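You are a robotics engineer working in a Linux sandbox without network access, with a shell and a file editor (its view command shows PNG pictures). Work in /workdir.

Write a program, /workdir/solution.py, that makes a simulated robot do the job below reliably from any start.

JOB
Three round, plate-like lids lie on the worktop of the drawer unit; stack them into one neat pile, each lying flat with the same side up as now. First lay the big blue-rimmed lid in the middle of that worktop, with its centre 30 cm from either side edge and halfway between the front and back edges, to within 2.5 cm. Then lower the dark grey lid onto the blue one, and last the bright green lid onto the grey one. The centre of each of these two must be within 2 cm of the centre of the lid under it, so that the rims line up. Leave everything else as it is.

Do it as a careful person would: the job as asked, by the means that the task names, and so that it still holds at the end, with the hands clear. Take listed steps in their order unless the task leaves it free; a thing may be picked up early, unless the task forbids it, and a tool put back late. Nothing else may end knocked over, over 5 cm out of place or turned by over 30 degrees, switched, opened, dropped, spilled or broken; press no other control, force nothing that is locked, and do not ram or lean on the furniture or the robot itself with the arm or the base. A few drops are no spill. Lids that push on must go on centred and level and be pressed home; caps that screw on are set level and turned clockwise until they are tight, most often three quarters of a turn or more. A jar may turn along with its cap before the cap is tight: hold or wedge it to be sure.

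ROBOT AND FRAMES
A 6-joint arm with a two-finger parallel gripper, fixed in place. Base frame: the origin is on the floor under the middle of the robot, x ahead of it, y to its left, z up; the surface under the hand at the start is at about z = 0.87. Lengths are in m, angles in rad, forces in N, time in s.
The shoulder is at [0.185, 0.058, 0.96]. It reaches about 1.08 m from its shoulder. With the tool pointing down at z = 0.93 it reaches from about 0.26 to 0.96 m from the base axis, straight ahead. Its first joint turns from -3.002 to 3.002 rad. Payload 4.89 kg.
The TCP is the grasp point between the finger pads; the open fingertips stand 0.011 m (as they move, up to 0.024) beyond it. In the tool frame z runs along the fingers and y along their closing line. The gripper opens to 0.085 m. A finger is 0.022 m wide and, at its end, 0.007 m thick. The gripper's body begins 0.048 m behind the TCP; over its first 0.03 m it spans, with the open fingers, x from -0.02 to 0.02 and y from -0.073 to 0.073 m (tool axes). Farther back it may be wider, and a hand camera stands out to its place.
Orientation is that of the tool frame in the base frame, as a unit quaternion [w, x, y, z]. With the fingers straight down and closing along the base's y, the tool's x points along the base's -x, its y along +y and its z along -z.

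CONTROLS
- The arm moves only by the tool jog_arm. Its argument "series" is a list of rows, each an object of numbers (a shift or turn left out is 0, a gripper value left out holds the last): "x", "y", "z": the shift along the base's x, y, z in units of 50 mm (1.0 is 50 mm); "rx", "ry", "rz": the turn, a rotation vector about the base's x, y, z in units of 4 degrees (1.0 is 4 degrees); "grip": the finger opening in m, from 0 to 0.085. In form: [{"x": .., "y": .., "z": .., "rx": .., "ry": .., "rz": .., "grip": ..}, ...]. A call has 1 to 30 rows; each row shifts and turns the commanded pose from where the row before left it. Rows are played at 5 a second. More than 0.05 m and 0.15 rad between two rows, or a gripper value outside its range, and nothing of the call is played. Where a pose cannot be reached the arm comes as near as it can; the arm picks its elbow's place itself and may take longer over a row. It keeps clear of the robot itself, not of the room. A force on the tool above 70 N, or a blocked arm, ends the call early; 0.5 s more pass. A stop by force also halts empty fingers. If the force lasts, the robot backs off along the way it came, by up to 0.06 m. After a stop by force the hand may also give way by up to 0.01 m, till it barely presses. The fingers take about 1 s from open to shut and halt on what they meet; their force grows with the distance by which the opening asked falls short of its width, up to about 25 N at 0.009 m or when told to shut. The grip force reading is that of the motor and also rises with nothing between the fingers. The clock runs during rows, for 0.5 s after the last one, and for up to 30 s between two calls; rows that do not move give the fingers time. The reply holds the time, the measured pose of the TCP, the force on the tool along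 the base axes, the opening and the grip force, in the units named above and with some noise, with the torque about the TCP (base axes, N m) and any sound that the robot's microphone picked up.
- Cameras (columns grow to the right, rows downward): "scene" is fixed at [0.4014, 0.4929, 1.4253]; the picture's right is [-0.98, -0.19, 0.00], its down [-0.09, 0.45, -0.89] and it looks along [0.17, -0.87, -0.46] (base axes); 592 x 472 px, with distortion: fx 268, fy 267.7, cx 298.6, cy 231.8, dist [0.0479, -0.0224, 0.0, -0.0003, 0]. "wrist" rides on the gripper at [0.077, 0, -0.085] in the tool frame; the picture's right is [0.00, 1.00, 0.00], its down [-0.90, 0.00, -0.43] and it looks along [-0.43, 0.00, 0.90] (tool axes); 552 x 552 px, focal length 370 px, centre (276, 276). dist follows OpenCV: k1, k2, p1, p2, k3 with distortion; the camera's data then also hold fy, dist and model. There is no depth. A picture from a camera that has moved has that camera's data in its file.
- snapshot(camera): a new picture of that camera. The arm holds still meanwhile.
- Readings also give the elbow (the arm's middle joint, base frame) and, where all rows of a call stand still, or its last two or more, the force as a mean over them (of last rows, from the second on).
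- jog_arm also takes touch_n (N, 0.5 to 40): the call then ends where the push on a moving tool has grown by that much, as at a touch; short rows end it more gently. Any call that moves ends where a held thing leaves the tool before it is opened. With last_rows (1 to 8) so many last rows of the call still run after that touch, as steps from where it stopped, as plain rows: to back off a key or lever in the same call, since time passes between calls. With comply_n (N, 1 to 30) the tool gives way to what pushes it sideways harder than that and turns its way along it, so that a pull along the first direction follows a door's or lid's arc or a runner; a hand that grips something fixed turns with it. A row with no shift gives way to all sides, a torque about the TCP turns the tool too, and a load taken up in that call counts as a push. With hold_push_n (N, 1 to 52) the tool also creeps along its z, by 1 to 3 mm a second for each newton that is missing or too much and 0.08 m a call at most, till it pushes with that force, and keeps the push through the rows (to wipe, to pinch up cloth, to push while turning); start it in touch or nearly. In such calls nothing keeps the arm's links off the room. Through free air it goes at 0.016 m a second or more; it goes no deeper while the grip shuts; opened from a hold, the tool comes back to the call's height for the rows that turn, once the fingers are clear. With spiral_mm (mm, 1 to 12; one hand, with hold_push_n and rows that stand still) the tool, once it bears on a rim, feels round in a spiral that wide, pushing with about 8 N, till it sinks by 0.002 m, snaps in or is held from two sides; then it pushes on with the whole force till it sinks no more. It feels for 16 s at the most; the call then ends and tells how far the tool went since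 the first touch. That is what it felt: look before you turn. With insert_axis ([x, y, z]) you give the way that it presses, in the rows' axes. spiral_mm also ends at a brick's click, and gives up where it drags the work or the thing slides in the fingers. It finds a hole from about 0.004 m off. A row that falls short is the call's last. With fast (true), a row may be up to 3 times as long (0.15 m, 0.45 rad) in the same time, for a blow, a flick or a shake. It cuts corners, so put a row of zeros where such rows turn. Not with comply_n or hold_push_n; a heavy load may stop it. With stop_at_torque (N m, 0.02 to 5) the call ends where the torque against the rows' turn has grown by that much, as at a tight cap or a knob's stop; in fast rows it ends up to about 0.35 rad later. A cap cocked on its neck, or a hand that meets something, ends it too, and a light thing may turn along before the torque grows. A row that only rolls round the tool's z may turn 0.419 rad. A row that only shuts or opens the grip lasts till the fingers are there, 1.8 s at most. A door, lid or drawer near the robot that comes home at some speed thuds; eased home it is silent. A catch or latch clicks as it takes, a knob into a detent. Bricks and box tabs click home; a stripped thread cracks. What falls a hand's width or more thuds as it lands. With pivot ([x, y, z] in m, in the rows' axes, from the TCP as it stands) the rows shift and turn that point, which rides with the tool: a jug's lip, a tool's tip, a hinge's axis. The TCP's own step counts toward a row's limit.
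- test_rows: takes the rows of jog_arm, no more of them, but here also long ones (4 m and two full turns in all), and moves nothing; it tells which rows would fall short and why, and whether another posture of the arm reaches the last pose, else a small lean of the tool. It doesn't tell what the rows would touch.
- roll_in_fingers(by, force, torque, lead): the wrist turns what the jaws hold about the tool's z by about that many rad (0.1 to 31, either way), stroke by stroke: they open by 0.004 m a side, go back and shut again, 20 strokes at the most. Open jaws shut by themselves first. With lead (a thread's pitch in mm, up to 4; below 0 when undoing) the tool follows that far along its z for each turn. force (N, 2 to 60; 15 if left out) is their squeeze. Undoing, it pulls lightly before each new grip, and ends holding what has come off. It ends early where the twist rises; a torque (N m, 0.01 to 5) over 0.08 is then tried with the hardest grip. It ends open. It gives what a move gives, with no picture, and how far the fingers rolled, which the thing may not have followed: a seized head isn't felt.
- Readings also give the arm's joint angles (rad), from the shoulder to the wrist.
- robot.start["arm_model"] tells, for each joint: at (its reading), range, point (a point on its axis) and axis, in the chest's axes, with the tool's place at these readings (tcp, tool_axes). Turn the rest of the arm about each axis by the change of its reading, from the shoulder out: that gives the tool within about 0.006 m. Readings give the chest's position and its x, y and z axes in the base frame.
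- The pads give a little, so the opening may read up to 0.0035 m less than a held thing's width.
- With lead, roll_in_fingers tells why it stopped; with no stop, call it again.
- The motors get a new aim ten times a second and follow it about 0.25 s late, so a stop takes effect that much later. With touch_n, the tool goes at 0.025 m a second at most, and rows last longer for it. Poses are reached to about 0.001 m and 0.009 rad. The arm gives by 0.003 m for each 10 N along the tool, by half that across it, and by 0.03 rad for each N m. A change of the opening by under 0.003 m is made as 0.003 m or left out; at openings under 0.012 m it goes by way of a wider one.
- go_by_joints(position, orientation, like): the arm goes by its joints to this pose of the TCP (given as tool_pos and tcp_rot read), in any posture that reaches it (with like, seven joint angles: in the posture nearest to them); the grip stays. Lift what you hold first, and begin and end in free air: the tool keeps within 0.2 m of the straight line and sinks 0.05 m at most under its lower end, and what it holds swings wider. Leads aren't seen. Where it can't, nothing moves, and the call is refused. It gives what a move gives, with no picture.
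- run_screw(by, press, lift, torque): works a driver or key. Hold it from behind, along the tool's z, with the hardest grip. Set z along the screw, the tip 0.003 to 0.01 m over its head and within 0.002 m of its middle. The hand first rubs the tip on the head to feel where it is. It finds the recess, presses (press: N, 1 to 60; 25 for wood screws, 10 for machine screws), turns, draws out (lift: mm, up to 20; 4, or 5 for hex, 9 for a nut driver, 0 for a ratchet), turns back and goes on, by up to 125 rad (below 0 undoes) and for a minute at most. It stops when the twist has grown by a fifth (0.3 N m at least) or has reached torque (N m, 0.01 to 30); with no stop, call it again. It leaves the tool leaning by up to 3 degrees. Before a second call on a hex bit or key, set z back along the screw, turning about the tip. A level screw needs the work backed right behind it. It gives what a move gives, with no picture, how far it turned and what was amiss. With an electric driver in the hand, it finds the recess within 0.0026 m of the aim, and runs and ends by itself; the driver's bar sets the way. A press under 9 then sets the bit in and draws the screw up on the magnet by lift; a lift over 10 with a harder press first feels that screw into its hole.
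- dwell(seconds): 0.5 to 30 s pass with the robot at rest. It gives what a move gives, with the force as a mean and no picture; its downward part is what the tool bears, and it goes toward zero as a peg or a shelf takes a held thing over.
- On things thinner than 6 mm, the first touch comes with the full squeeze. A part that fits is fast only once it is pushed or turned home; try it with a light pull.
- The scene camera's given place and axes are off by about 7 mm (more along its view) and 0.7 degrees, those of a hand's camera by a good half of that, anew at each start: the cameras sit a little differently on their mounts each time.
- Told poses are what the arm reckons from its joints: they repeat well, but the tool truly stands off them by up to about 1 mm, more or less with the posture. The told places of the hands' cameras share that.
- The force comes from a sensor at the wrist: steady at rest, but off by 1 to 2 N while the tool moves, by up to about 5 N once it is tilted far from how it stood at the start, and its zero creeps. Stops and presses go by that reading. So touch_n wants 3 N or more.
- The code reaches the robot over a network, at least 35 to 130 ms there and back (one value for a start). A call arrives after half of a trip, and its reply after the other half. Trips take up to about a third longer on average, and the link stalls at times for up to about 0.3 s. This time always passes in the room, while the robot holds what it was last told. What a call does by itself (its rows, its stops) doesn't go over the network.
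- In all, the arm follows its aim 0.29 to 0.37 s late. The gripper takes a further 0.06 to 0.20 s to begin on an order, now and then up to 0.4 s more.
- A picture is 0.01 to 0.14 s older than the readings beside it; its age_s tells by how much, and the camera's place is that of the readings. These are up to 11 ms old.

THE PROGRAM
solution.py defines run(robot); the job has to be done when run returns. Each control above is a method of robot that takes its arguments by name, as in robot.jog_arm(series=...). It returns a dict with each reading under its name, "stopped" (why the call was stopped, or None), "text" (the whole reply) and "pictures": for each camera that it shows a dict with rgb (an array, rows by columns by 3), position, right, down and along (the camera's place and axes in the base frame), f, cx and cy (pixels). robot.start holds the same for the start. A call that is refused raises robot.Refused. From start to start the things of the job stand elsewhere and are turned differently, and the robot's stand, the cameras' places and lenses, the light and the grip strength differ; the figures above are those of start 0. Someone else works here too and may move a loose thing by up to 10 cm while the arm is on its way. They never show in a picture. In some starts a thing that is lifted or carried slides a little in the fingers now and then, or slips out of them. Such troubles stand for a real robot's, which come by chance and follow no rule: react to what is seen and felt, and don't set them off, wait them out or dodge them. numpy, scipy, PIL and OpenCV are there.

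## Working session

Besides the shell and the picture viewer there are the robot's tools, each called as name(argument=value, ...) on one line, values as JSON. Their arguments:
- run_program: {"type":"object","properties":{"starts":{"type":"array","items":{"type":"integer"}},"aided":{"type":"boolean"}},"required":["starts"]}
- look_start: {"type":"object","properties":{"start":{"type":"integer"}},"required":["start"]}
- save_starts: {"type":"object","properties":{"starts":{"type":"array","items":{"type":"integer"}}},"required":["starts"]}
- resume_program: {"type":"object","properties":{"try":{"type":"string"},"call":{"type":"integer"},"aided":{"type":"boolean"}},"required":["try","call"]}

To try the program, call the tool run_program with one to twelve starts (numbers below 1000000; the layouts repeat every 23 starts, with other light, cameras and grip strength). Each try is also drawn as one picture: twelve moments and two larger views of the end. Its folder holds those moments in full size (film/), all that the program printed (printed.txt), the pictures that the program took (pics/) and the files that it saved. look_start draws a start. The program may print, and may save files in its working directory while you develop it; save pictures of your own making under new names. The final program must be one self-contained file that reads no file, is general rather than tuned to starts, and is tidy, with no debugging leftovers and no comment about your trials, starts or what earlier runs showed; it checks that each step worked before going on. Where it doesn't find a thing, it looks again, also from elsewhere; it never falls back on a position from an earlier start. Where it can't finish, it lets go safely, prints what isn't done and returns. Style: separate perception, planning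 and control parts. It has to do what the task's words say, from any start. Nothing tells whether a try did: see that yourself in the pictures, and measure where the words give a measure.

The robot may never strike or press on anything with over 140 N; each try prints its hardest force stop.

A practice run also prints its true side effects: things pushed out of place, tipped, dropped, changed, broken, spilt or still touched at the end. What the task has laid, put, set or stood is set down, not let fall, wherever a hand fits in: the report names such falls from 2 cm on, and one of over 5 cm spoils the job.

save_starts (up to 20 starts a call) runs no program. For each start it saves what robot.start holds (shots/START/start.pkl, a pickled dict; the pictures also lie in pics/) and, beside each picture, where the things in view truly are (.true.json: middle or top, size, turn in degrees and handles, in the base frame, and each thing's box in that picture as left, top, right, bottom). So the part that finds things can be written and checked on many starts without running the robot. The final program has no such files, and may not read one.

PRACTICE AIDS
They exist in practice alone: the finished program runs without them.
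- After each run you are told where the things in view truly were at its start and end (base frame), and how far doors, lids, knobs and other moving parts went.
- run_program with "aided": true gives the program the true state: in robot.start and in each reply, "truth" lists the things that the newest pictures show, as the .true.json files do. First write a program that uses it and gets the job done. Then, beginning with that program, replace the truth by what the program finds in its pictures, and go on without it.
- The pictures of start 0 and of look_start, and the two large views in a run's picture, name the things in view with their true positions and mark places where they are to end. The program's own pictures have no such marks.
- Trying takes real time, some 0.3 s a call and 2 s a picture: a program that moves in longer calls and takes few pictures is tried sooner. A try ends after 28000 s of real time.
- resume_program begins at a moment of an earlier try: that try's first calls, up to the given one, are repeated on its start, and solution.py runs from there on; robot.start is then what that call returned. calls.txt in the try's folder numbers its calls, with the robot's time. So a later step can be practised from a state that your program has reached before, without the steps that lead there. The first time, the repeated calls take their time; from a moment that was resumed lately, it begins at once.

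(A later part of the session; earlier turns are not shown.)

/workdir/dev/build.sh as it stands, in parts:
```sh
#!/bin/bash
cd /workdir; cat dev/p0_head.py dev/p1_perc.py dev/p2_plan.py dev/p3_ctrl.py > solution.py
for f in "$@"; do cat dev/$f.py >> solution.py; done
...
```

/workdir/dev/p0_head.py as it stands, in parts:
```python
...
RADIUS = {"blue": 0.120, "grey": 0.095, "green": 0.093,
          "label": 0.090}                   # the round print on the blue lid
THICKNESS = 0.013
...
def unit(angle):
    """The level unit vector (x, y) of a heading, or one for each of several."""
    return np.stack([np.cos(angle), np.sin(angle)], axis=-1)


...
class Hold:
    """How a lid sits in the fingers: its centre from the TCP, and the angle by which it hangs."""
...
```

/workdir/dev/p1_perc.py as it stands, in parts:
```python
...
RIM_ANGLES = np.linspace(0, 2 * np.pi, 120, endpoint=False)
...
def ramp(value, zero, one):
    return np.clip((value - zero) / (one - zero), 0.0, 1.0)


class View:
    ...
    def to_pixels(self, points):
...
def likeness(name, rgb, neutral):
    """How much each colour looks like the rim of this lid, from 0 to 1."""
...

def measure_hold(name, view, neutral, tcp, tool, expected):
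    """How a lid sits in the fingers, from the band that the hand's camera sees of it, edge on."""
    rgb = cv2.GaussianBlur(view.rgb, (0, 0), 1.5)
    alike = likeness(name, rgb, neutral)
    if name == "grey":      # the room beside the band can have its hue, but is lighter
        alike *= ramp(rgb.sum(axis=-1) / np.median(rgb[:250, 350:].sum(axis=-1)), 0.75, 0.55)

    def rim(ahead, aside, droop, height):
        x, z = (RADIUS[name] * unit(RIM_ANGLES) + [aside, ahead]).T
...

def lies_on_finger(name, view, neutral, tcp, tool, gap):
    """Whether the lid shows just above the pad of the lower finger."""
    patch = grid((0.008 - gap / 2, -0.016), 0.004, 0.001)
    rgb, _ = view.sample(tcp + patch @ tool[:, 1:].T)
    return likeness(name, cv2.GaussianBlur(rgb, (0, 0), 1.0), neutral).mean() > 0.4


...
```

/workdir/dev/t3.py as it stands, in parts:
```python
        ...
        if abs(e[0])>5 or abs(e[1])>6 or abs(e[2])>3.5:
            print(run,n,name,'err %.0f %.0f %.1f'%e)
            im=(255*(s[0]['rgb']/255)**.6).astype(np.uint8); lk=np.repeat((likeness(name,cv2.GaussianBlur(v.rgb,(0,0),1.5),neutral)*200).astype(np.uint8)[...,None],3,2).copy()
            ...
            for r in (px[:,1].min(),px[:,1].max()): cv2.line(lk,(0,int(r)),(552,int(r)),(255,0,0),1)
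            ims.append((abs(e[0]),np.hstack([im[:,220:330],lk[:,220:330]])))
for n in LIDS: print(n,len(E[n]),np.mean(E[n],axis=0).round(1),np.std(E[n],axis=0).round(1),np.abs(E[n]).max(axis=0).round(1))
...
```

View /tmp/m.png

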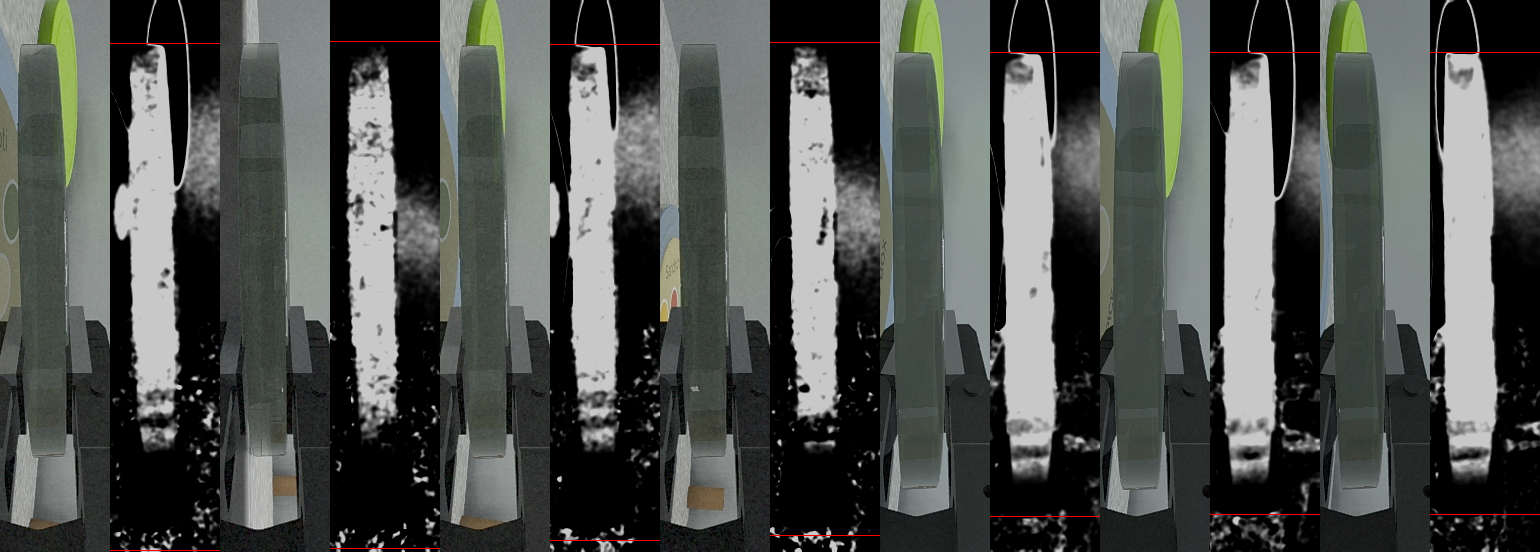

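```bash
cd /workdir && python3 - <<'E'
s=open('dev/p1_perc.py').read()
a=s.index('def measure_hold'); b=s.index('def lies_on_finger')
new='''def end_of_band(alike, dark, sharpness):
    """Along a line that starts on a band: the sharpest edge near where its colour and darkness end."""
    end = np.cumsum(alike - 0.5).argmax()
    end += np.append(dark[end:end + 55], False).argmin()
    first = max(end - 4, 0)
    return first + sharpness[first:end + 16].argmax()


def measure_hold(name, view, neutral, tcp, tool, expected):
    """How a lid sits in the fingers, from the band that the hand's camera sees of it, edge on."""
    rgb = cv2.GaussianBlur(view.rgb, (0, 0), 1.5)
    alike, dark = likeness(name, rgb, neutral), np.zeros(rgb.shape[:2])
    if name == "grey":      # the room can have its hue but is lighter; the band's ends lose that hue
        dark = ramp(rgb.sum(axis=-1) / np.median(rgb[:250, 350:].sum(axis=-1)), 0.75, 0.55)
        alike *= dark

    def rim(ahead, aside, droop, height):
        x, z = (RADIUS[name] * unit(RIM_ANGLES) + [aside, ahead]).T
        hanging = tool @ Rotation.from_rotvec([droop, 0, 0]).as_matrix()
        return view.to_pixels(tcp + np.column_stack([x, np.full_like(x, height), z]) @ hanging.T)

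    def merit(droop, height):
        corners = [rim(expected.ahead, expected.aside, droop, height + side * THICKNESS / 2) for side in (-1, 1)]
        hull = cv2.convexHull(np.round(np.concatenate(corners)).astype(np.int32))
        return np.sum(2 * alike[cv2.fillConvexPoly(np.zeros(alike.shape, np.uint8), hull, 1) > 0] - 1)

    droop, height = max(product(np.radians(np.arange(-3, 32, 0.75)), np.arange(-0.002, 0.0051, 0.001)),
                        key=lambda guess: merit(*guess))

    # The band's two ends tell where the centre is. The blue lid's upper end is out of view.
    outline = rim(expected.ahead, expected.aside, droop, height)
    ends = outline[[outline[:, 1].argmin(), outline[:, 1].argmax()]]
    rows = np.arange(len(alike))[:, None]
    line = rows, np.round(np.interp(rows, ends[:, 1], ends[:, 0])).astype(int) + np.arange(-8, 9)
    profiles = (alike[line].mean(axis=1), dark[line].mean(axis=1) > 0.5,
                np.linalg.norm(np.gradient(view.rgb[line], axis=0), axis=-1).mean(axis=1))
    middle = len(rows) // 2
    top, bottom = (middle + way * end_of_band(*(profile[middle::way] for profile in profiles)) for way in (-1, 1))
    if bottom - top < 200:
        return expected

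    def errors(place):
        seen = rim(*place, droop, height)[:, 1]
        return [(seen.min() - top) * (name != "blue"), seen.max() - bottom, (place[1] - expected.aside) * 300]

    return Hold(*least_squares(errors, [expected.ahead, expected.aside], x_scale=0.01).x, droop)


'''
open('dev/p1_perc.py','w').write(s[:a]+new+s[b:])
s=open('dev/t3.py').read()
s=s.replace("print(run,n,name,'err %.0f %.0f %.1f'%e)","print(run,n,name,'err %.0f %.0f %.1f'%e,'true droop',dr)").replace("ims.append((abs(e[0]),","ims.append((abs(e[0])+abs(e[2]),")
open('dev/t3.py','w').write(s)
E
time python3 dev/t3.py 018 019 020 021
```

```text
019_start7 147 grey err -9 -1 0.3 true droop 1.2
019_start7 149 grey err -10 -1 0.8 true droop 1.5
019_start7 152 grey err -6 -1 0.4 true droop 1.8
020_start0 216 grey err -10 -1 -1.4 true droop 3.6
020_start0 219 grey err -10 -0 -2.0 true droop 4.3
020_start3 213 grey err -10 1 -2.2 true droop 2.2
021_start0 151 grey err 6 -10 -13.8 true droop 22.0
021_start3 91 blue err -6 1 -9.7 true droop 9.7
021_start3 171 grey err 2 -3 -9.4 true droop 9.4
021_start5 173 grey err -5 1 -7.2 true droop 13.9
021_start6 89 blue err -5 2 -0.2 true droop 1.7
021_start6 153 grey err 0 -1 -8.3 true droop 14.3
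021_start6 305 green err -5 1 -1.0 true droop 10.0
021_start8 172 grey err -1 1 -5.5 true droop 11.5
blue 87 [-1.5  0.6 -0.4] [1.3 1.2 1.4] [5.7 3.  9.7]
grey 96 [-2.5  1.  -0.5] [2.3 1.5 2.3] [10.5 10.3 13.8]
green 84 [-1.9  1.  -0.2] [1.2 0.8 1.1] [5.2 2.5 2.6]
real	0m46.587s
user	0m44.874s
sys	0m0.552s
```

View /tmp/m.png

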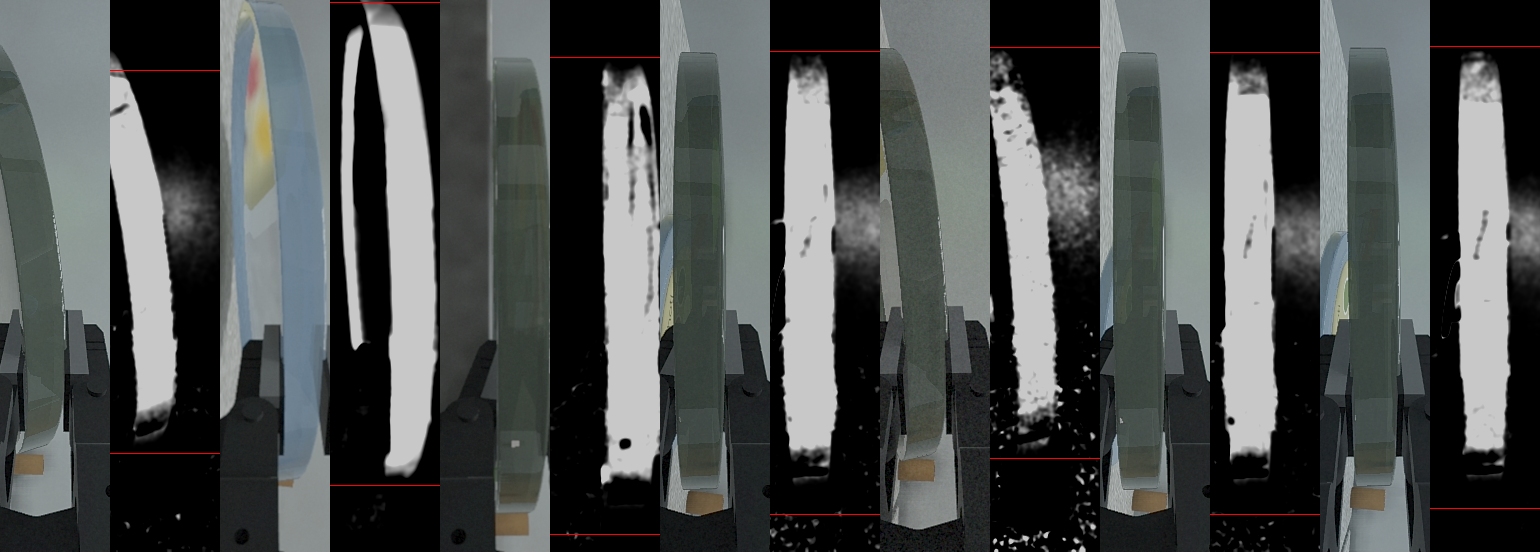

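```bash
cd /workdir && wc -l dev/*.py && cat dev/build.sh && cat dev/p0_head.py
```

```text
   12 dev/act.py
   45 dev/base.py
   47 dev/dbg.py
    9 dev/deep.py
   25 dev/e1.py
   34 dev/e2.py
   13 dev/e3.py
   22 dev/e4.py
   17 dev/e5.py
   15 dev/e6.py
   40 dev/e7.py
   23 dev/e8.py
   39 dev/kin.py
   17 dev/lays.py
   23 dev/lose.py
    9 dev/mont.py
   22 dev/off.py
   81 dev/p0_head.py
  400 dev/p1_perc.py
  281 dev/p2_plan.py
  366 dev/p3_ctrl.py
    7 dev/rel.py
   26 dev/rel2.py
   12 dev/t1.py
   17 dev/t2.py
   29 dev/t3.py
   14 dev/t4.py
   22 dev/t_perc.py
   14 dev/t_reach.py
    9 dev/t_scene.py
   10 dev/verbose.py
 1700 total
#!/bin/bash
cd /workdir; cat dev/p0_head.py dev/p1_perc.py dev/p2_plan.py dev/p3_ctrl.py > solution.py
for f in "$@"; do cat dev/$f.py >> solution.py; done
python3 -c "import ast;ast.parse(open('solution.py').read())"
"""Stack the blue, the grey and the green lid in the middle of the drawer unit's worktop.

The lids are too wide for the gripper, so each is slid over the front edge, pinched by its
faces, carried low and set down far edge first. The program looks again after every action
and takes its next action from what it sees.
"""
from dataclasses import dataclass
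from itertools import product, takewhile

import cv2
import numpy as np
from scipy.optimize import least_squares
from scipy.signal import fftconvolve
from scipy.sparse import coo_matrix
from scipy.sparse.csgraph import dijkstra
from scipy.spatial import KDTree
from scipy.spatial.distance import cdist
from scipy.spatial.transform import Rotation

# The things of the job (m).
LIDS = ("blue", "grey", "green")            # from the bottom of the pile to its top
RADIUS = {"blue": 0.120, "grey": 0.095, "green": 0.093,
          "label": 0.090}                   # the round print on the blue lid
THICKNESS = 0.013
WORKTOP_HALF = np.array([0.292, 0.300])     # half its depth, half its width
WORKTOP_HEIGHT = 0.87                       # nominal; the first touch refines it

UP = np.array([0.0, 0.0, 1.0])


def tip_length(gap):
    """How far the fingertips stand beyond the TCP at this opening."""
    return np.interp(gap, [0.0, 0.02, 0.05, 0.085], [0.023, 0.023, 0.020, 0.011])


def unit(angle):
    """The level unit vector (x, y) of a heading, or one for each of several."""
    return np.stack([np.cos(angle), np.sin(angle)], axis=-1)


def at_height(xy, z):
    xy = np.asarray(xy, float)
    return np.concatenate([xy, np.broadcast_to(z, xy.shape[:-1])[..., None]], axis=-1)


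def distance(a, b):
    return np.linalg.norm(np.asarray(a) - np.asarray(b), axis=-1)


def grid(centre, half, cell):
    """Points (x, y) of a grid around a centre; x grows along the first index."""
    counts = np.round(np.broadcast_to(half, 2) / cell).astype(int)
    steps = [np.arange(-n, n + 1) * cell for n in counts]
    return np.stack(np.meshgrid(*steps, indexing="ij"), axis=-1) + centre


@dataclass
class Worktop:
    """Its own coordinates run from the centre to the back and to the left."""
    centre: np.ndarray
    heading: float

    @property
    def axes(self):
        return unit(self.heading + np.array([0.0, np.pi / 2]))

    def to_base(self, local):
        return self.centre + np.asarray(local) @ self.axes

    def to_local(self, xy):
        return (np.asarray(xy) - self.centre) @ self.axes.T


@dataclass
class Hold:
    """How a lid sits in the fingers: its centre from the TCP, and the angle by which it hangs."""
    ahead: float
    aside: float
    droop: float
```

```bash
cd /workdir && cat dev/p1_perc.py
```

```text
# ======================================================================================
# Perception
# ======================================================================================

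RIM_ANGLES = np.linspace(0, 2 * np.pi, 120, endpoint=False)
EDGE_NORMALS = np.array([[1.0, 0.0], [-1.0, 0.0], [0.0, 1.0], [0.0, -1.0]])
CLEAR_SHARE = 0.33          # of a rim: enough to have found a lid
PARTIAL_SHARE = 0.15        # of a rim: enough where the lid is known to be near


def ramp(value, zero, one):
    return np.clip((value - zero) / (one - zero), 0.0, 1.0)


class View:
    """A picture and its camera. The mount is the camera's true shift and turn in its own axes."""

    def __init__(self, picture, mount=np.zeros(6), hand=None):
        self.picture = picture
        self.rgb = cv2.GaussianBlur(np.asarray(picture["rgb"], np.float32), (0, 0), 0.8)
        self.focal = np.array([picture["f"], picture.get("fy", picture["f"])], float)
        self.middle = np.array([picture["cx"], picture["cy"]], float)
        self.set_mount(mount)
        self.clear = np.ones(self.rgb.shape[:2], np.float32)
        if hand is not None:
            self.clear[self.hand_mask(*hand)] = 0.0

    def set_mount(self, mount):
        told = np.column_stack([self.picture[axis] for axis in ("right", "down", "along")])
        self.position = np.asarray(self.picture["position"], float) + told @ mount[:3]
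        self.axes = told @ Rotation.from_rotvec(mount[3:]).as_matrix()

    def rays(self, pixels):
        """Base directions through pixels of the hand's camera, which has no distortion."""
        return at_height((pixels - self.middle) / self.focal, 1.0) @ self.axes.T

    def to_plane(self, pixels, z):
        rays = self.rays(pixels)
        return self.position[:2] + rays[..., :2] * ((z - self.position[2]) / rays[..., 2])[..., None]

    def to_pixels(self, points):
        local = (points - self.position) @ self.axes
        depth = np.maximum(local[..., 2], 1e-3)
        x, y = local[..., 0] / depth, local[..., 1] / depth
        k1, k2, p1, p2, k3 = self.picture.get("dist", np.zeros(5))
        r2 = x * x + y * y
        gain = 1 + r2 * (k1 + r2 * (k2 + r2 * k3))
        bent = np.stack([x * gain + 2 * p1 * x * y + p2 * (r2 + 2 * x * x),
                         y * gain + 2 * p2 * x * y + p1 * (r2 + 2 * y * y)], axis=-1)
        return np.where((r2 < 2.5)[..., None], bent * self.focal + self.middle, -10.0)

    def sample(self, points):
        """Colours at a two-dimensional array of base points, and which of them are in view."""
        pixels = self.to_pixels(points).astype(np.float32)
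        return (cv2.remap(self.rgb, pixels, None, cv2.INTER_LINEAR, borderMode=cv2.BORDER_REPLICATE),
                cv2.remap(self.clear, pixels, None, cv2.INTER_LINEAR) > 0.99)

    def hand_mask(self, tcp, tool, gap):
        """The pixels whose rays meet one of a few boxes around the gripper."""
        rows, columns = self.rgb.shape[:2]
        pixels = np.stack(np.meshgrid(np.arange(1.5, columns, 4), np.arange(1.5, rows, 4)), axis=-1)
        rays = self.rays(pixels) @ tool + 1e-9
        origin = (self.position - tcp) @ tool
        inner, tip = gap / 2 - 0.003, tip_length(gap) + 0.004
        boxes = [((-0.020, -0.078, -0.15), (0.020, 0.078, -0.048))]
        for side in (-1, 1):
            boxes.append(((-0.014, side * inner, -0.05), (0.014, side * (inner + 0.022), tip)))
            boxes.append(((-0.022, side * inner, -0.06), (0.022, side * 0.078, tip - 0.040)))
        mask = np.zeros(pixels.shape[:2], np.uint8)
        for box in boxes:
            hits = (np.array(box)[:, None, None, :] - origin) / rays
            mask |= hits.min(axis=0).max(axis=-1) < hits.max(axis=0).min(axis=-1)
        return cv2.resize(mask, (columns, rows), interpolation=cv2.INTER_NEAREST) > 0


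def neutral_colour(views):
    """The colour that grey has in these pictures; most of the room is grey."""
    pixels = np.concatenate([view.rgb[view.clear > 0][::7] for view in views]) + 1.0
    shares = np.median(pixels / pixels.sum(axis=1, keepdims=True), axis=0)
    return shares / shares.mean()


def likeness(name, rgb, neutral):
    """How much each colour looks like the rim of this lid, from 0 to 1."""
    balanced = rgb / neutral
    total = balanced.sum(axis=-1) + 10.0
    red, green, blue = np.moveaxis(balanced, -1, 0) / total
    if name == "blue":
        return ramp(blue - red, 0.04, 0.10)
    if name == "label":
        return ramp(red - blue, 0.02, 0.08)
    if name == "green":
        return ramp(green - blue, 0.12, 0.25) * ramp(green - red, 0.04, 0.09)
    return (ramp(green - red, 0.012, 0.035) * ramp(green - blue, 0.0, 0.02)
            * ramp(green - blue, 0.16, 0.10))


def rim_scores(name, views, neutral, centre, half, top):
    """For a grid of centres: the share of this lid's rim that the pictures show there."""
    cell = 0.004
    points = grid(centre, half + RADIUS[name], cell)
    total, count = np.zeros(points.shape[:2]), np.zeros(points.shape[:2])
    for view in views:
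        rgb, seen = view.sample(at_height(points, top))
        total += likeness(name, cv2.GaussianBlur(rgb, (0, 0), 0.7), neutral) * seen
        count += seen
    alike = total / np.maximum(count, 1)
    beyond = distance(grid((0, 0), RADIUS[name] + 0.032, cell), (0, 0)) - RADIUS[name]
    inner, outer = (beyond > -0.020) & (beyond < -0.002), (beyond > 0.010) & (beyond < 0.028)
    return points, fftconvolve(alike, inner / inner.sum() - outer / outer.sum(), mode="same")


@dataclass
class Outline:
    """Pixels on a lid's outline in one view, with the height of the rim that each lies on."""
    view: View
    pixels: np.ndarray
    heights: np.ndarray
    angles: np.ndarray

    def points(self):
        return self.view.to_plane(self.pixels, self.heights)

    def select(self, keep):
        return Outline(self.view, self.pixels[keep], self.heights[keep], self.angles[keep])


def trace_outline(name, view, neutral, centre, foot, reach):
    """Finds the outline within reach of where a lid with this centre would have it."""
    band = 4
    step = max(0.001, 0.6 * distance(view.position, at_height(centre, foot)) / view.focal[0])
    normals = unit(RIM_ANGLES)
    faces_camera = np.sum(normals * (view.position[:2] - centre), axis=1) > RADIUS[name]
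    heights = np.where(faces_camera & (name in LIDS), foot, foot + THICKNESS)
    count = round(reach / step) + band
    radii = RADIUS[name] + step * np.arange(-count, count + 1)
    points = at_height(centre + normals[:, None] * radii[:, None], heights[:, None])
    rgb, seen = view.sample(points)

    bands = np.lib.stride_tricks.sliding_window_view(rgb, band, axis=1).mean(axis=-1)
    inside, outside = bands[:, :-band - 1], bands[:, band + 1:]
    contrast = np.linalg.norm(inside - outside, axis=-1) / (np.linalg.norm(inside + outside, axis=-1) + 20)
    change = likeness(name, inside, neutral) - likeness(name, outside, neutral)
    strength = contrast * ramp(change, 0.1, 0.5) * (seen[:, :-2 * band] & seen[:, 2 * band:])
    best = strength.argmax(axis=1)
    rays = np.arange(len(best))
    outline = Outline(view, view.to_pixels(points[rays, best + band]), heights, RIM_ANGLES)
    keep = strength[rays, best] > 0.04
    if name == "grey":      # the blurred fringe of the green lid has the grey one's colour
        deeper, _ = view.sample(points[rays, best + band][:, None] - at_height(normals, 0.0)[:, None] * 7 * step)
        keep &= likeness("green", deeper[:, 0], neutral) < 0.3
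    return outline.select(keep)


@dataclass
class Sighting:
    centre: np.ndarray
    foot: float             # the height of the lid's underside
    share: float = 0.0      # of the rim that was seen
    support: float = 0.0    # how many points of the outlines lie on the fitted circle
    outlines: tuple = ()


def fit_lid(name, views, neutral, centre, foot):
    """Fits the lid's circle to its outline near a guessed centre."""
    for reach, slack in ((0.018, 0.003), (0.008, 0.0015)):
        outlines = [trace_outline(name, view, neutral, centre, foot, reach) for view in views]
        points = np.concatenate([outline.points() for outline in outlines])
        if len(points) < 12:
            return Sighting(centre, foot)
        centre = least_squares(lambda c: distance(points, c) - RADIUS[name], centre,
                               loss="cauchy", f_scale=slack, x_scale=0.01).x
    outlines = [o.select(abs(distance(o.points(), centre) - RADIUS[name]) < 0.004) for o in outlines]
    angles = np.unique(np.concatenate([outline.angles for outline in outlines]))
    support = np.exp(-((distance(points, centre) - RADIUS[name]) / 0.002) ** 2).sum()
    return Sighting(centre, foot, len(angles) / len(RIM_ANGLES), support, tuple(outlines))


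def find_lid(name, views, neutral, centre, half, foot):
    """The best sighting of a lid within half (m) of a centre."""
    points, scores = rim_scores(name, views, neutral, centre, half, foot + THICKNESS)
    sightings = []
    for _ in range(3):
        guess = points.reshape(-1, 2)[scores.argmax()]
        sightings.append(fit_lid(name, views, neutral, guess, foot))
        scores[distance(points, guess) < 0.03] = -1.0
    return max(sightings, key=lambda sighting: sighting.support)


def calibrate_mount(views, neutral, lids):
    """The mount of the hand's camera with which all outlines of each lid make one circle."""
    spread = np.array([0.005, 0.005, 0.008, 0.008, 0.008, 0.008])
    sightings = [(index, name, fit_lid(name, [view], neutral, lid.centre, lid.foot))
                 for index, (name, lid) in enumerate(lids.items()) for view in views]

    def errors(unknowns):
        mount, centres = unknowns[:6], unknowns[6:].reshape(-1, 2)
        for view in views:
            view.set_mount(mount)
        return np.concatenate(
            [2 * mount / spread]
            + [(distance(sighting.outlines[0].points(), centres[index]) - RADIUS[name]) / 0.001
               for index, name, sighting in sightings if sighting.share > 0.25])

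    guess = np.concatenate([np.zeros(6)] + [lid.centre for lid in lids.values()])
    return least_squares(errors, guess, loss="soft_l1", x_scale=0.01).x[:6]


def overlap(name, centre, other, other_centre):
    return distance(centre, other_centre) < RADIUS[name] + RADIUS[other] - 0.008


def rests_on(centre, other, other_centre):
    """Whether a lid with this centre is far enough on another to lie flat."""
    return distance(centre, other_centre) < RADIUS[other] - 0.02


def level_at(name, centre, lids):
    """How many of the lids found so far lie under one at this place. The grey one may be covered."""
    lower = {"grey": lids["blue"], **lids} if name == "green" and "blue" in lids else lids
    leans = any(overlap(name, centre, other, lid.centre) for other, lid in lower.items())
    return max(int(leans), sum(rests_on(centre, other, lid.centre) for other, lid in lower.items()))


def find_lids(views, neutral, centre, half, z):
    """The lids that these pictures show within half (m) of a centre, by name."""
    lids = {}
    for index, name in enumerate(LIDS):
        sightings = [find_lid(name, views, neutral, centre, half, z + level * THICKNESS)
                     for level in range(index + 1)]
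        clearest = max(sightings, key=lambda sighting: sighting.support)
        sighting = sightings[level_at(name, clearest.centre, lids)]
        if sighting.share > CLEAR_SHARE:
            lids[name] = sighting
    return lids


def shortfall_of_lid(name, view, neutral, centre, top):
    """By how much a lid's colour fails to reach its rim on the worst side, as far as the view goes."""
    name = "label" if name == "blue" else name
    points = grid(centre, RADIUS[name], 0.002)
    rgb, seen = view.sample(at_height(points, top))
    expected = seen & (distance(points, centre) < RADIUS[name])
    alike = expected & (likeness(name, cv2.GaussianBlur(rgb, (0, 0), 0.7), neutral) > 0.5)
    reaches = [(points[cv2.erode(mask.astype(np.uint8), None) > 0] @ unit(RIM_ANGLES).T).max(axis=0, initial=-9)
               for mask in (expected, alike)]
    return (reaches[0] - reaches[1]).max()


def end_of_band(alike, dark, sharpness):
    """Along a line that starts on a band: the sharpest edge near where its colour and darkness end."""
    end = np.cumsum(alike - 0.5).argmax()
    end += np.append(dark[end:end + 55], False).argmin()
    first = max(end - 4, 0)
    return first + sharpness[first:end + 16].argmax()


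def measure_hold(name, view, neutral, tcp, tool, expected):
    """How a lid sits in the fingers, from the band that the hand's camera sees of it, edge on."""
    rgb = cv2.GaussianBlur(view.rgb, (0, 0), 1.5)
    alike, dark = likeness(name, rgb, neutral), np.zeros(rgb.shape[:2])
    if name == "grey":      # the room can have its hue but is lighter; the band's ends lose that hue
        dark = ramp(rgb.sum(axis=-1) / np.median(rgb[:250, 350:].sum(axis=-1)), 0.75, 0.55)
        alike *= dark

    def rim(ahead, aside, droop, height):
        x, z = (RADIUS[name] * unit(RIM_ANGLES) + [aside, ahead]).T
        hanging = tool @ Rotation.from_rotvec([droop, 0, 0]).as_matrix()
        return view.to_pixels(tcp + np.column_stack([x, np.full_like(x, height), z]) @ hanging.T)

    def merit(droop, height):
        corners = [rim(expected.ahead, expected.aside, droop, height + side * THICKNESS / 2) for side in (-1, 1)]
        hull = cv2.convexHull(np.round(np.concatenate(corners)).astype(np.int32))
        return np.sum(2 * alike[cv2.fillConvexPoly(np.zeros(alike.shape, np.uint8), hull, 1) > 0] - 1)

    droop, height = max(product(np.radians(np.arange(-3, 32, 0.75)), np.arange(-0.002, 0.0051, 0.001)),
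                        key=lambda guess: merit(*guess))

    # The band's two ends tell where the centre is. The blue lid's upper end is out of view.
    outline = rim(expected.ahead, expected.aside, droop, height)
    ends = outline[[outline[:, 1].argmin(), outline[:, 1].argmax()]]
    rows = np.arange(len(alike))[:, None]
    line = rows, np.round(np.interp(rows, ends[:, 1], ends[:, 0])).astype(int) + np.arange(-8, 9)
    profiles = (alike[line].mean(axis=1), dark[line].mean(axis=1) > 0.5,
                np.linalg.norm(np.gradient(view.rgb[line], axis=0), axis=-1).mean(axis=1))
    middle = len(rows) // 2
    top, bottom = (middle + way * end_of_band(*(profile[middle::way] for profile in profiles)) for way in (-1, 1))
    if bottom - top < 200:
        return expected

    def errors(place):
        seen = rim(*place, droop, height)[:, 1]
        return [(seen.min() - top) * (name != "blue"), seen.max() - bottom, (place[1] - expected.aside) * 300]

    return Hold(*least_squares(errors, [expected.ahead, expected.aside], x_scale=0.01).x, droop)


def lies_on_finger(name, view, neutral, tcp, tool, gap):
    """Whether the lid shows just above the pad of the lower finger."""
    patch = grid((0.008 - gap / 2, -0.016), 0.004, 0.001)
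    rgb, _ = view.sample(tcp + patch @ tool[:, 1:].T)
    return likeness(name, cv2.GaussianBlur(rgb, (0, 0), 1.0), neutral).mean() > 0.4


def find_covered_grey(views, neutral, blue, green):
    """The grey lid between the other two, by where it hides the blue lid's rim and where not."""
    foot = blue.foot + THICKNESS
    points = grid(blue.centre, RADIUS["blue"], 0.0015).reshape(-1, 2)
    radii = distance(points, blue.centre)
    points = at_height(points[(radii > RADIUS["label"]) & (radii < RADIUS["blue"] - 0.004)], foot)
    centres = grid(green.centre, 0.04, 0.002).reshape(-1, 2)
    scores = -1e4 * distance(centres, green.centre) ** 2
    for view in views:
        rgb, seen = (values[0] for values in view.sample(points[None]))
        is_blue, is_green = (likeness(name, rgb, neutral) for name in ("blue", "green"))
        if np.sum(is_blue * seen) < 100:
            continue
        brightness = rgb.sum(axis=-1) / np.median(rgb[seen & (is_blue > 0.5)].sum(axis=-1))
        hidden = np.maximum(ramp(brightness, 0.75, 0.55), (1 - is_blue) * ramp(brightness, 0.9, 0.7))
        covered = np.any([cdist(centres, view.to_plane(view.to_pixels(points), z)) < RADIUS["grey"]
                          for z in (foot + 0.002, foot + THICKNESS)], axis=0)
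        scores += covered @ ((2 * hidden - 1) * (1 - is_green) * seen)
    return Sighting(centres[scores.argmax()], foot)


def find_clutter(views, neutral, worktop, lids, z):
    """Points of the worktop where something coloured stands that is not a lid."""
    points = worktop.to_base(grid((0, 0), WORKTOP_HALF - 0.01, 0.004))
    coloured, seen_at_all = np.ones(points.shape[:2], bool), np.zeros(points.shape[:2], bool)
    for view in views:
        rgb, seen = view.sample(at_height(points, z))
        balanced = rgb / neutral
        coloured &= ~seen | (np.ptp(balanced, axis=-1) > 0.3 * balanced.max(axis=-1) + 4)
        seen_at_all |= seen
    for name, lid in lids.items():
        coloured &= distance(points, lid.centre) > RADIUS[name] + 0.035
    blobs = cv2.morphologyEx((coloured & seen_at_all).astype(np.uint8), cv2.MORPH_OPEN, np.ones((3, 3)))
    return points[blobs > 0]


def edge_strengths(views, worktop, local, normal, z):
    """How much darker it gets just beyond these points of the worktop's plane; 0 where unseen."""
    total, count = 0.0, 0
    for view in views:
        inner, inner_seen = view.sample(at_height(worktop.to_base(local - 0.003 * normal), z))
        outer, outer_seen = view.sample(at_height(worktop.to_base(local + 0.003 * normal), z))
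        seen = inner_seen & outer_seen
        fall = np.log((inner.mean(axis=-1) + 5) / (outer.mean(axis=-1) + 5))
        total, count = total + np.clip(fall, -0.3, 0.3) / 0.3 * seen, count + seen
    return total / np.maximum(count, 1)


def guess_worktop(views, near, z):
    """The place near a point where a rectangle of the worktop's size has four clear edges."""
    cell = 0.004
    local = grid((0, 0), 0.6, cell)
    steps = np.round(WORKTOP_HALF / cell).astype(int)
    best_score, best = -np.inf, None
    for heading in np.radians(np.arange(-21, 21.1, 1.5)):
        frame = Worktop(near, heading)
        score = 0.0
        for normal in EDGE_NORMALS:
            window = np.where(normal == 0, 2 * steps + 1, 3)
            along = cv2.blur(edge_strengths(views, frame, local, normal, z), tuple(window[::-1].tolist()))
            score = score + np.sqrt(np.maximum(np.roll(along, (-normal * steps).astype(int), (0, 1)), 0))
        score[abs(local).max(axis=-1) > 0.28] = 0.0
        if score.max() > best_score:
            best_score = score.max()
            best = Worktop(frame.to_base(local.reshape(-1, 2)[score.argmax()]), heading)
    return best


def find_worktop(views, near, z):
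    """Fits the worktop's four edges; None unless each of them shows."""
    rough = guess_worktop(views, near, z)
    offsets = np.arange(-0.014, 0.0141, 0.001)
    edges = []
    for normal in EDGE_NORMALS:
        along = normal[::-1] * WORKTOP_HALF * np.linspace(-0.96, 0.96, 240)[:, None]
        local = (normal * WORKTOP_HALF + along)[:, None] + offsets[:, None] * normal
        strength = edge_strengths(views, rough, local, normal, z).reshape(24, 10, -1).mean(axis=1)
        strength = cv2.GaussianBlur(strength, (9, 1), 2)
        stretches = np.flatnonzero(strength.max(axis=1) > 0.3)
        if len(stretches) < 5:
            return None
        middles = local.reshape(24, 10, -1, 2).mean(axis=1)
        edges.append(rough.to_base(middles[stretches, strength[stretches].argmax(axis=1)]))

    def errors(unknowns):
        fitted = Worktop(unknowns[:2], unknowns[2])
        return np.concatenate([fitted.to_local(points) @ normal - abs(normal) @ unknowns[3:]
                               for points, normal in zip(edges, EDGE_NORMALS)])

    fit = least_squares(errors, [*rough.centre, rough.heading, *WORKTOP_HALF],
                        loss="cauchy", f_scale=0.002, x_scale=0.01)
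    if np.median(abs(fit.fun)) > 0.003 or abs(fit.x[3:] - WORKTOP_HALF).max() > 0.008:
        return None
    return Worktop(fit.x[:2], fit.x[2])
```

```bash
cd /workdir && cat dev/p2_plan.py
```

```text
# ======================================================================================
# Planning
# ======================================================================================

# The side grasp. The hand comes in from the right of straight ahead, which keeps the arm's
# wrist links above the hand and clear of the worktop.
SIDE_HEADING = np.radians(35)
RELEASE_PITCH = np.radians(46)
PICK_SIDES = (0.05, 0.0, -0.05, -0.10)      # places for the grasp, left of the front edge's middle
BITE = 0.026                # how far the fingertips reach over the lid
MAX_BITE = 0.035            # any deeper, and the lid's skirt can catch behind the lower pad
EDGE_ROOM = 0.012           # between the lower finger and the worktop's edge
FINGER_WIDTH = 0.022
DROOP = np.radians(2.5)     # of a lid that is held well
KNUCKLE = (0.069, 0.065)    # the hand's lowest point when level: behind and under the TCP
CARRY_CLEARANCE = 0.025     # of a carried lid's far edge over what it is to lie on
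RELEASE_DRAG = {"blue": 0.006, "grey": 0.002, "green": 0.002}    # by the finger as it leaves
RELEASE_GAP = 0.036
WORK_GAP = 0.05
OPEN_GAP = 0.085

AIM = {"blue": 0.012, "grey": 0.010, "green": 0.014}        # larger errors are corrected
COVERED_AIM = {"blue": 0.018, "grey": 0.014}                # the same, once other lids lie on it
ALLOWED = {"blue": 0.025, "grey": 0.020, "green": 0.020}    # by the job
HAND_ROOM = 0.07            # the least that the lowered hand stays inside the worktop's edges
SUPPORT = 0.045             # the least that a sliding lid's centre stays inside an edge
MAP_CELL = 0.005


@dataclass
class Scene:
    worktop: Worktop
    z: float
    lids: dict
    clutter: np.ndarray
    pick_side: float

    def goal(self, name):
        level = LIDS.index(name)
        return self.lids[LIDS[level - 1]].centre if level else self.worktop.centre

    def error(self, name):
        return distance(self.lids[name].centre, self.goal(name))

    def lies_on_support(self, name):
        return rests_on(self.lids[name].centre, LIDS[LIDS.index(name) - 1], self.goal(name))

    def later(self, name):
        return LIDS[LIDS.index(name) + 1:]

    def covers(self, name):
        """The lids that lie on this one."""
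        return [other for other in self.later(name)
                if overlap(name, self.lids[name].centre, other, self.lids[other].centre)]

    def riders(self, name):
        """The lids that lie flat on this one, as in the finished pile."""
        return list(takewhile(self.lies_on_support, self.later(name)))

    def support_height(self, name):
        return self.z + LIDS.index(name) * THICKNESS

    def pick_place(self, name):
        return pick_place(self.worktop, name, self.pick_side)


def pick_place(worktop, name, side):
    """Where a lid overhangs the front edge far enough to be pinched."""
    inside = ((RADIUS[name] - BITE) * np.cos(SIDE_HEADING)
              - FINGER_WIDTH / 2 * np.sin(SIDE_HEADING) - EDGE_ROOM)
    return worktop.to_base([inside - WORKTOP_HALF[0], side])


@dataclass
class Pose:
    position: np.ndarray
    rotation: np.ndarray

    def shifted(self, shift):
        return Pose(self.position + shift, self.rotation)


def tool_pose(position, heading=0.0, pitch=np.pi / 2):
    """The fingers point along the heading, down by the pitch; they close in the upright plane."""
    along = np.cos(pitch) * at_height(unit(heading), 0.0) - np.sin(pitch) * UP
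    left = at_height(unit(heading + np.pi / 2), 0.0)
    return Pose(np.asarray(position, float), np.column_stack([left, np.cross(along, left), along]))


def down_pose(xy, z, heading=0.0):
    """The fingers point down and the hand's camera looks along the heading."""
    return tool_pose(at_height(xy, z), heading + np.pi / 2)


def survey_poses(worktop, z, thorough):
    """Two views that cover the worktop, one of its middle, and if asked two crosswise ones."""
    views = [((-0.24, 0.13), 0.35, 0), ((-0.24, -0.13), 0.35, 0), ((-0.02, 0.0), 0.20, 0)]
    if thorough:
        views += [((-0.02, -0.04), 0.29, 90), ((-0.02, 0.10), 0.29, -90)]
    return [down_pose(worktop.to_base(local), z + height, worktop.heading + np.radians(turn))
            for local, height, turn in views]


def search_poses(z):
    """Views of all that the arm can reach, the ones ahead of the robot first."""
    return [down_pose(0.45 * unit(bearing), z + 0.35, bearing)
            for bearing in np.radians([0, -35, -70, 35, 70])]


def distance_to_segment(points, start, end):
    span = end - start
    share = np.clip((points - start) @ span / max(span @ span, 1e-12), 0.0, 1.0)
    return distance(points, start + share[..., None] * span)


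def laying_zone(scene, name):
    """The space that a lid and the hand take while it is laid, as strips: (start, end, half width)."""
    start, end = scene.pick_place(name), scene.goal(name)
    behind = (RADIUS[name] + KNUCKLE[0] + 0.01) * unit(scene.worktop.heading + SIDE_HEADING)
    return [(start, end, RADIUS[name]), (start - behind, end - behind, 0.022), (end, end - behind, 0.022)]


def pushing_zone(scene, name):
    """The same for a push. Only at the blue lid do the fingers come down as far as the worktop."""
    start, end = (pose.position[:2] for pose in plan_push(scene, name))
    zone = [(scene.lids[name].centre, scene.goal(name), RADIUS[name])]
    return zone + [(start, end, 0.04)] if name == "blue" else zone


def room_beside(zone, name, points):
    """The room between a zone and this lid, were it at these points."""
    return np.min([distance_to_segment(points, start, end) - width for start, end, width in zone],
                  axis=0) - RADIUS[name]


class SlideMap:
    """The cheapest ways to slide a lid over the worktop; ways cost more where room is short."""

    def __init__(self, scene, name):
        local = grid((0, 0), WORKTOP_HALF - 0.02, MAP_CELL)
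        self.points = scene.worktop.to_base(local).reshape(-1, 2)
        self.start = scene.lids[name].centre
        rooms = [(WORKTOP_HALF - abs(local) - SUPPORT).min(axis=-1).ravel(),
                 (WORKTOP_HALF[0] - local[..., 0] - RADIUS[name]).ravel()]
        rooms += [distance(self.points, lid.centre) - RADIUS[name] - RADIUS[other]
                  for other, lid in scene.lids.items() if other != name]
        if len(scene.clutter):
            rooms.append(KDTree(scene.clutter).query(self.points)[0] - RADIUS[name] - 0.02)
        self.room = np.min(rooms, axis=0)
        price = 1 + sum(np.maximum(1 - room / 0.015, 0) ** 2 for room in rooms) * 4
        price += 1e4 * np.maximum(-rooms[0], 0)

        cells = np.arange(len(self.points)).reshape(local.shape[:2])
        pairs = [(cells[1:], cells[:-1]), (cells[:, 1:], cells[:, :-1]),
                 (cells[1:, 1:], cells[:-1, :-1]), (cells[1:, :-1], cells[:-1, 1:])]
        a, b = (np.concatenate([pair[end].ravel() for pair in pairs]) for end in (0, 1))
        weights = distance(self.points[a], self.points[b]) * (price[a] + price[b]) / 2
        graph = coo_matrix((weights, (a, b)), shape=(len(price), len(price))).tocsr()
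        self.cost, self.previous = dijkstra(graph, directed=False, indices=self.cell(self.start),
                                            return_predecessors=True)

    def cell(self, point):
        return int(distance(self.points, point).argmin())

    def path_to(self, goal):
        """The corners of the way, the goal last."""
        cells = [self.cell(goal)]
        while self.previous[cells[-1]] >= 0:
            cells.append(self.previous[cells[-1]])
        line = np.array([self.start, *self.points[cells[-2:0:-1]], goal], np.float32)
        return cv2.approxPolyDP(line[:, None] * 1000, 3.0, False)[1:, 0].astype(float) / 1000


def parking_place(scene, name, zone):
    """A near place for a lid outside a zone."""
    ways = SlideMap(scene, name)
    room = np.minimum(room_beside(zone, name, ways.points), ways.room)
    cost = ways.cost + distance(ways.points, scene.pick_place(name)) + 1e3 * np.maximum(0.012 - room, 0)
    return ways.points[cost.argmin()]


def can_push(scene, name):
    start, _ = plan_push(scene, name)
    return np.all(abs(scene.worktop.to_local(start.position[:2])) < WORKTOP_HALF - HAND_ROOM)


def next_action(scene, laid, strict):
    """What to do for the lowest lid that is not yet in place: (kind, lid, goal), or None."""
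    for name in LIDS:
        on_support = name in laid if name == "blue" else scene.lies_on_support(name)
        riders = scene.riders(name)
        tolerance = ALLOWED if not strict else COVERED_AIM if riders else AIM
        if on_support and scene.error(name) <= tolerance[name]:
            continue
        push = on_support and (name != "blue" or riders) and can_push(scene, name)
        zone = pushing_zone(scene, name) if push else laying_zone(scene, name)
        for other in reversed(scene.later(name)):
            in_the_way = other in scene.covers(name) or room_beside(zone, other, scene.lids[other].centre) < 0.004
            if in_the_way and not (push and other in riders):
                return "slide", other, parking_place(scene, other, zone)
        return "push" if push else "slide" if on_support else "lay", name, scene.goal(name)
    return None


def ready_to_pick(scene, name):
    back, left = abs(scene.worktop.axes @ (scene.lids[name].centre - scene.pick_place(name)))
    return back < 0.005 and left < 0.02


@dataclass
class Approach:
    """The poses that bring the open fingers around an overhanging lid."""
    above: Pose
    ready: Pose
    grasp: Pose
    lifted: Pose


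def tcp_to_centre(name):
    return RADIUS[name] - BITE + tip_length(THICKNESS)


def bite(name, hold):
    return BITE + tcp_to_centre(name) - hold.ahead


def plan_approach(worktop, z, name, centre):
    heading = worktop.heading + SIDE_HEADING
    grasp = tool_pose(at_height(centre - tcp_to_centre(name) * unit(heading), z + THICKNESS / 2), heading, 0.0)
    ready = grasp.shifted(-0.055 * grasp.rotation[:, 2])
    return Approach(tool_pose(ready.position + 0.12 * UP, heading, np.pi / 4), ready, grasp,
                    grasp.shifted(0.015 * UP))


def carry_pose(scene, name, hold, centre, clearance):
    """The lowest pose that holds a lid over a point, its far edge this high over its support."""
    heading = scene.worktop.heading + SIDE_HEADING
    to_far_edge = hold.ahead + RADIUS[name]

    # The knuckle sets the hand's least height at each pitch, and with it that of the far edge.
    pitches = np.radians(np.arange(0, 25, 0.25))
    heights = scene.z + 0.009 + KNUCKLE[1] * np.cos(pitches) - KNUCKLE[0] * np.sin(pitches)
    far_edge = heights - THICKNESS / 2 - to_far_edge * np.sin(pitches + hold.droop)
    missing = scene.support_height(name) + clearance - far_edge
    best = abs(missing).argmin()
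    behind = to_far_edge * np.cos(pitches[best] + hold.droop) - RADIUS[name]
    xy = centre - behind * unit(heading) - hold.aside * unit(heading + np.pi / 2)
    return tool_pose(at_height(xy, heights[best] + max(missing[best], 0.0)), heading, pitches[best])


def plan_carry(scene, name):
    """The stops (centre, clearance) at which the hold is checked: before the pile, over its rim, at the goal."""
    start = scene.lids[name].centre
    goal = scene.goal(name) + RELEASE_DRAG[name] * unit(scene.worktop.heading + SIDE_HEADING)
    way = (goal - start) / distance(goal, start)
    return [(start + 0.03 * way, CARRY_CLEARANCE), (start + 0.075 * way, CARRY_CLEARANCE),
            (goal, CARRY_CLEARANCE), (goal, 0.008), (goal, -0.001)]


def plan_release(scene, name, centre):
    """The poses in which the lower finger brings the lid's near edge down, and then leaves it."""
    heading = scene.worktop.heading + SIDE_HEADING
    fingertip = tool_pose(at_height(centre - (RADIUS[name] - 0.015) * unit(heading),
                                    scene.support_height(name) + 0.0095), heading, RELEASE_PITCH)
    lowered = fingertip.shifted(fingertip.rotation @ [0.0, WORK_GAP / 2, -tip_length(WORK_GAP)])
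    return lowered, lowered.shifted(-0.055 * at_height(unit(heading), 0.0))


def plan_push(scene, name):
    """The poses between which two fingertips push a lid by its rim to its place."""
    centre, goal = scene.lids[name].centre, scene.goal(name)
    way = (goal - centre) / distance(goal, centre)
    behind = np.sqrt(RADIUS[name] ** 2 - (WORK_GAP / 2) ** 2) + 0.011
    jutting = max([0.0] + [(centre - scene.lids[other].centre) @ way + RADIUS[other] - RADIUS[name]
                           for other in scene.covers(name)])
    heading = np.arctan(way[1] / way[0]) if way[0] else np.pi / 2
    z = scene.support_height(name) + 0.0045 + tip_length(WORK_GAP)
    return (down_pose(centre - (behind + jutting + 0.014) * way, z, heading),
            down_pose(goal - behind * way, z, heading))
```

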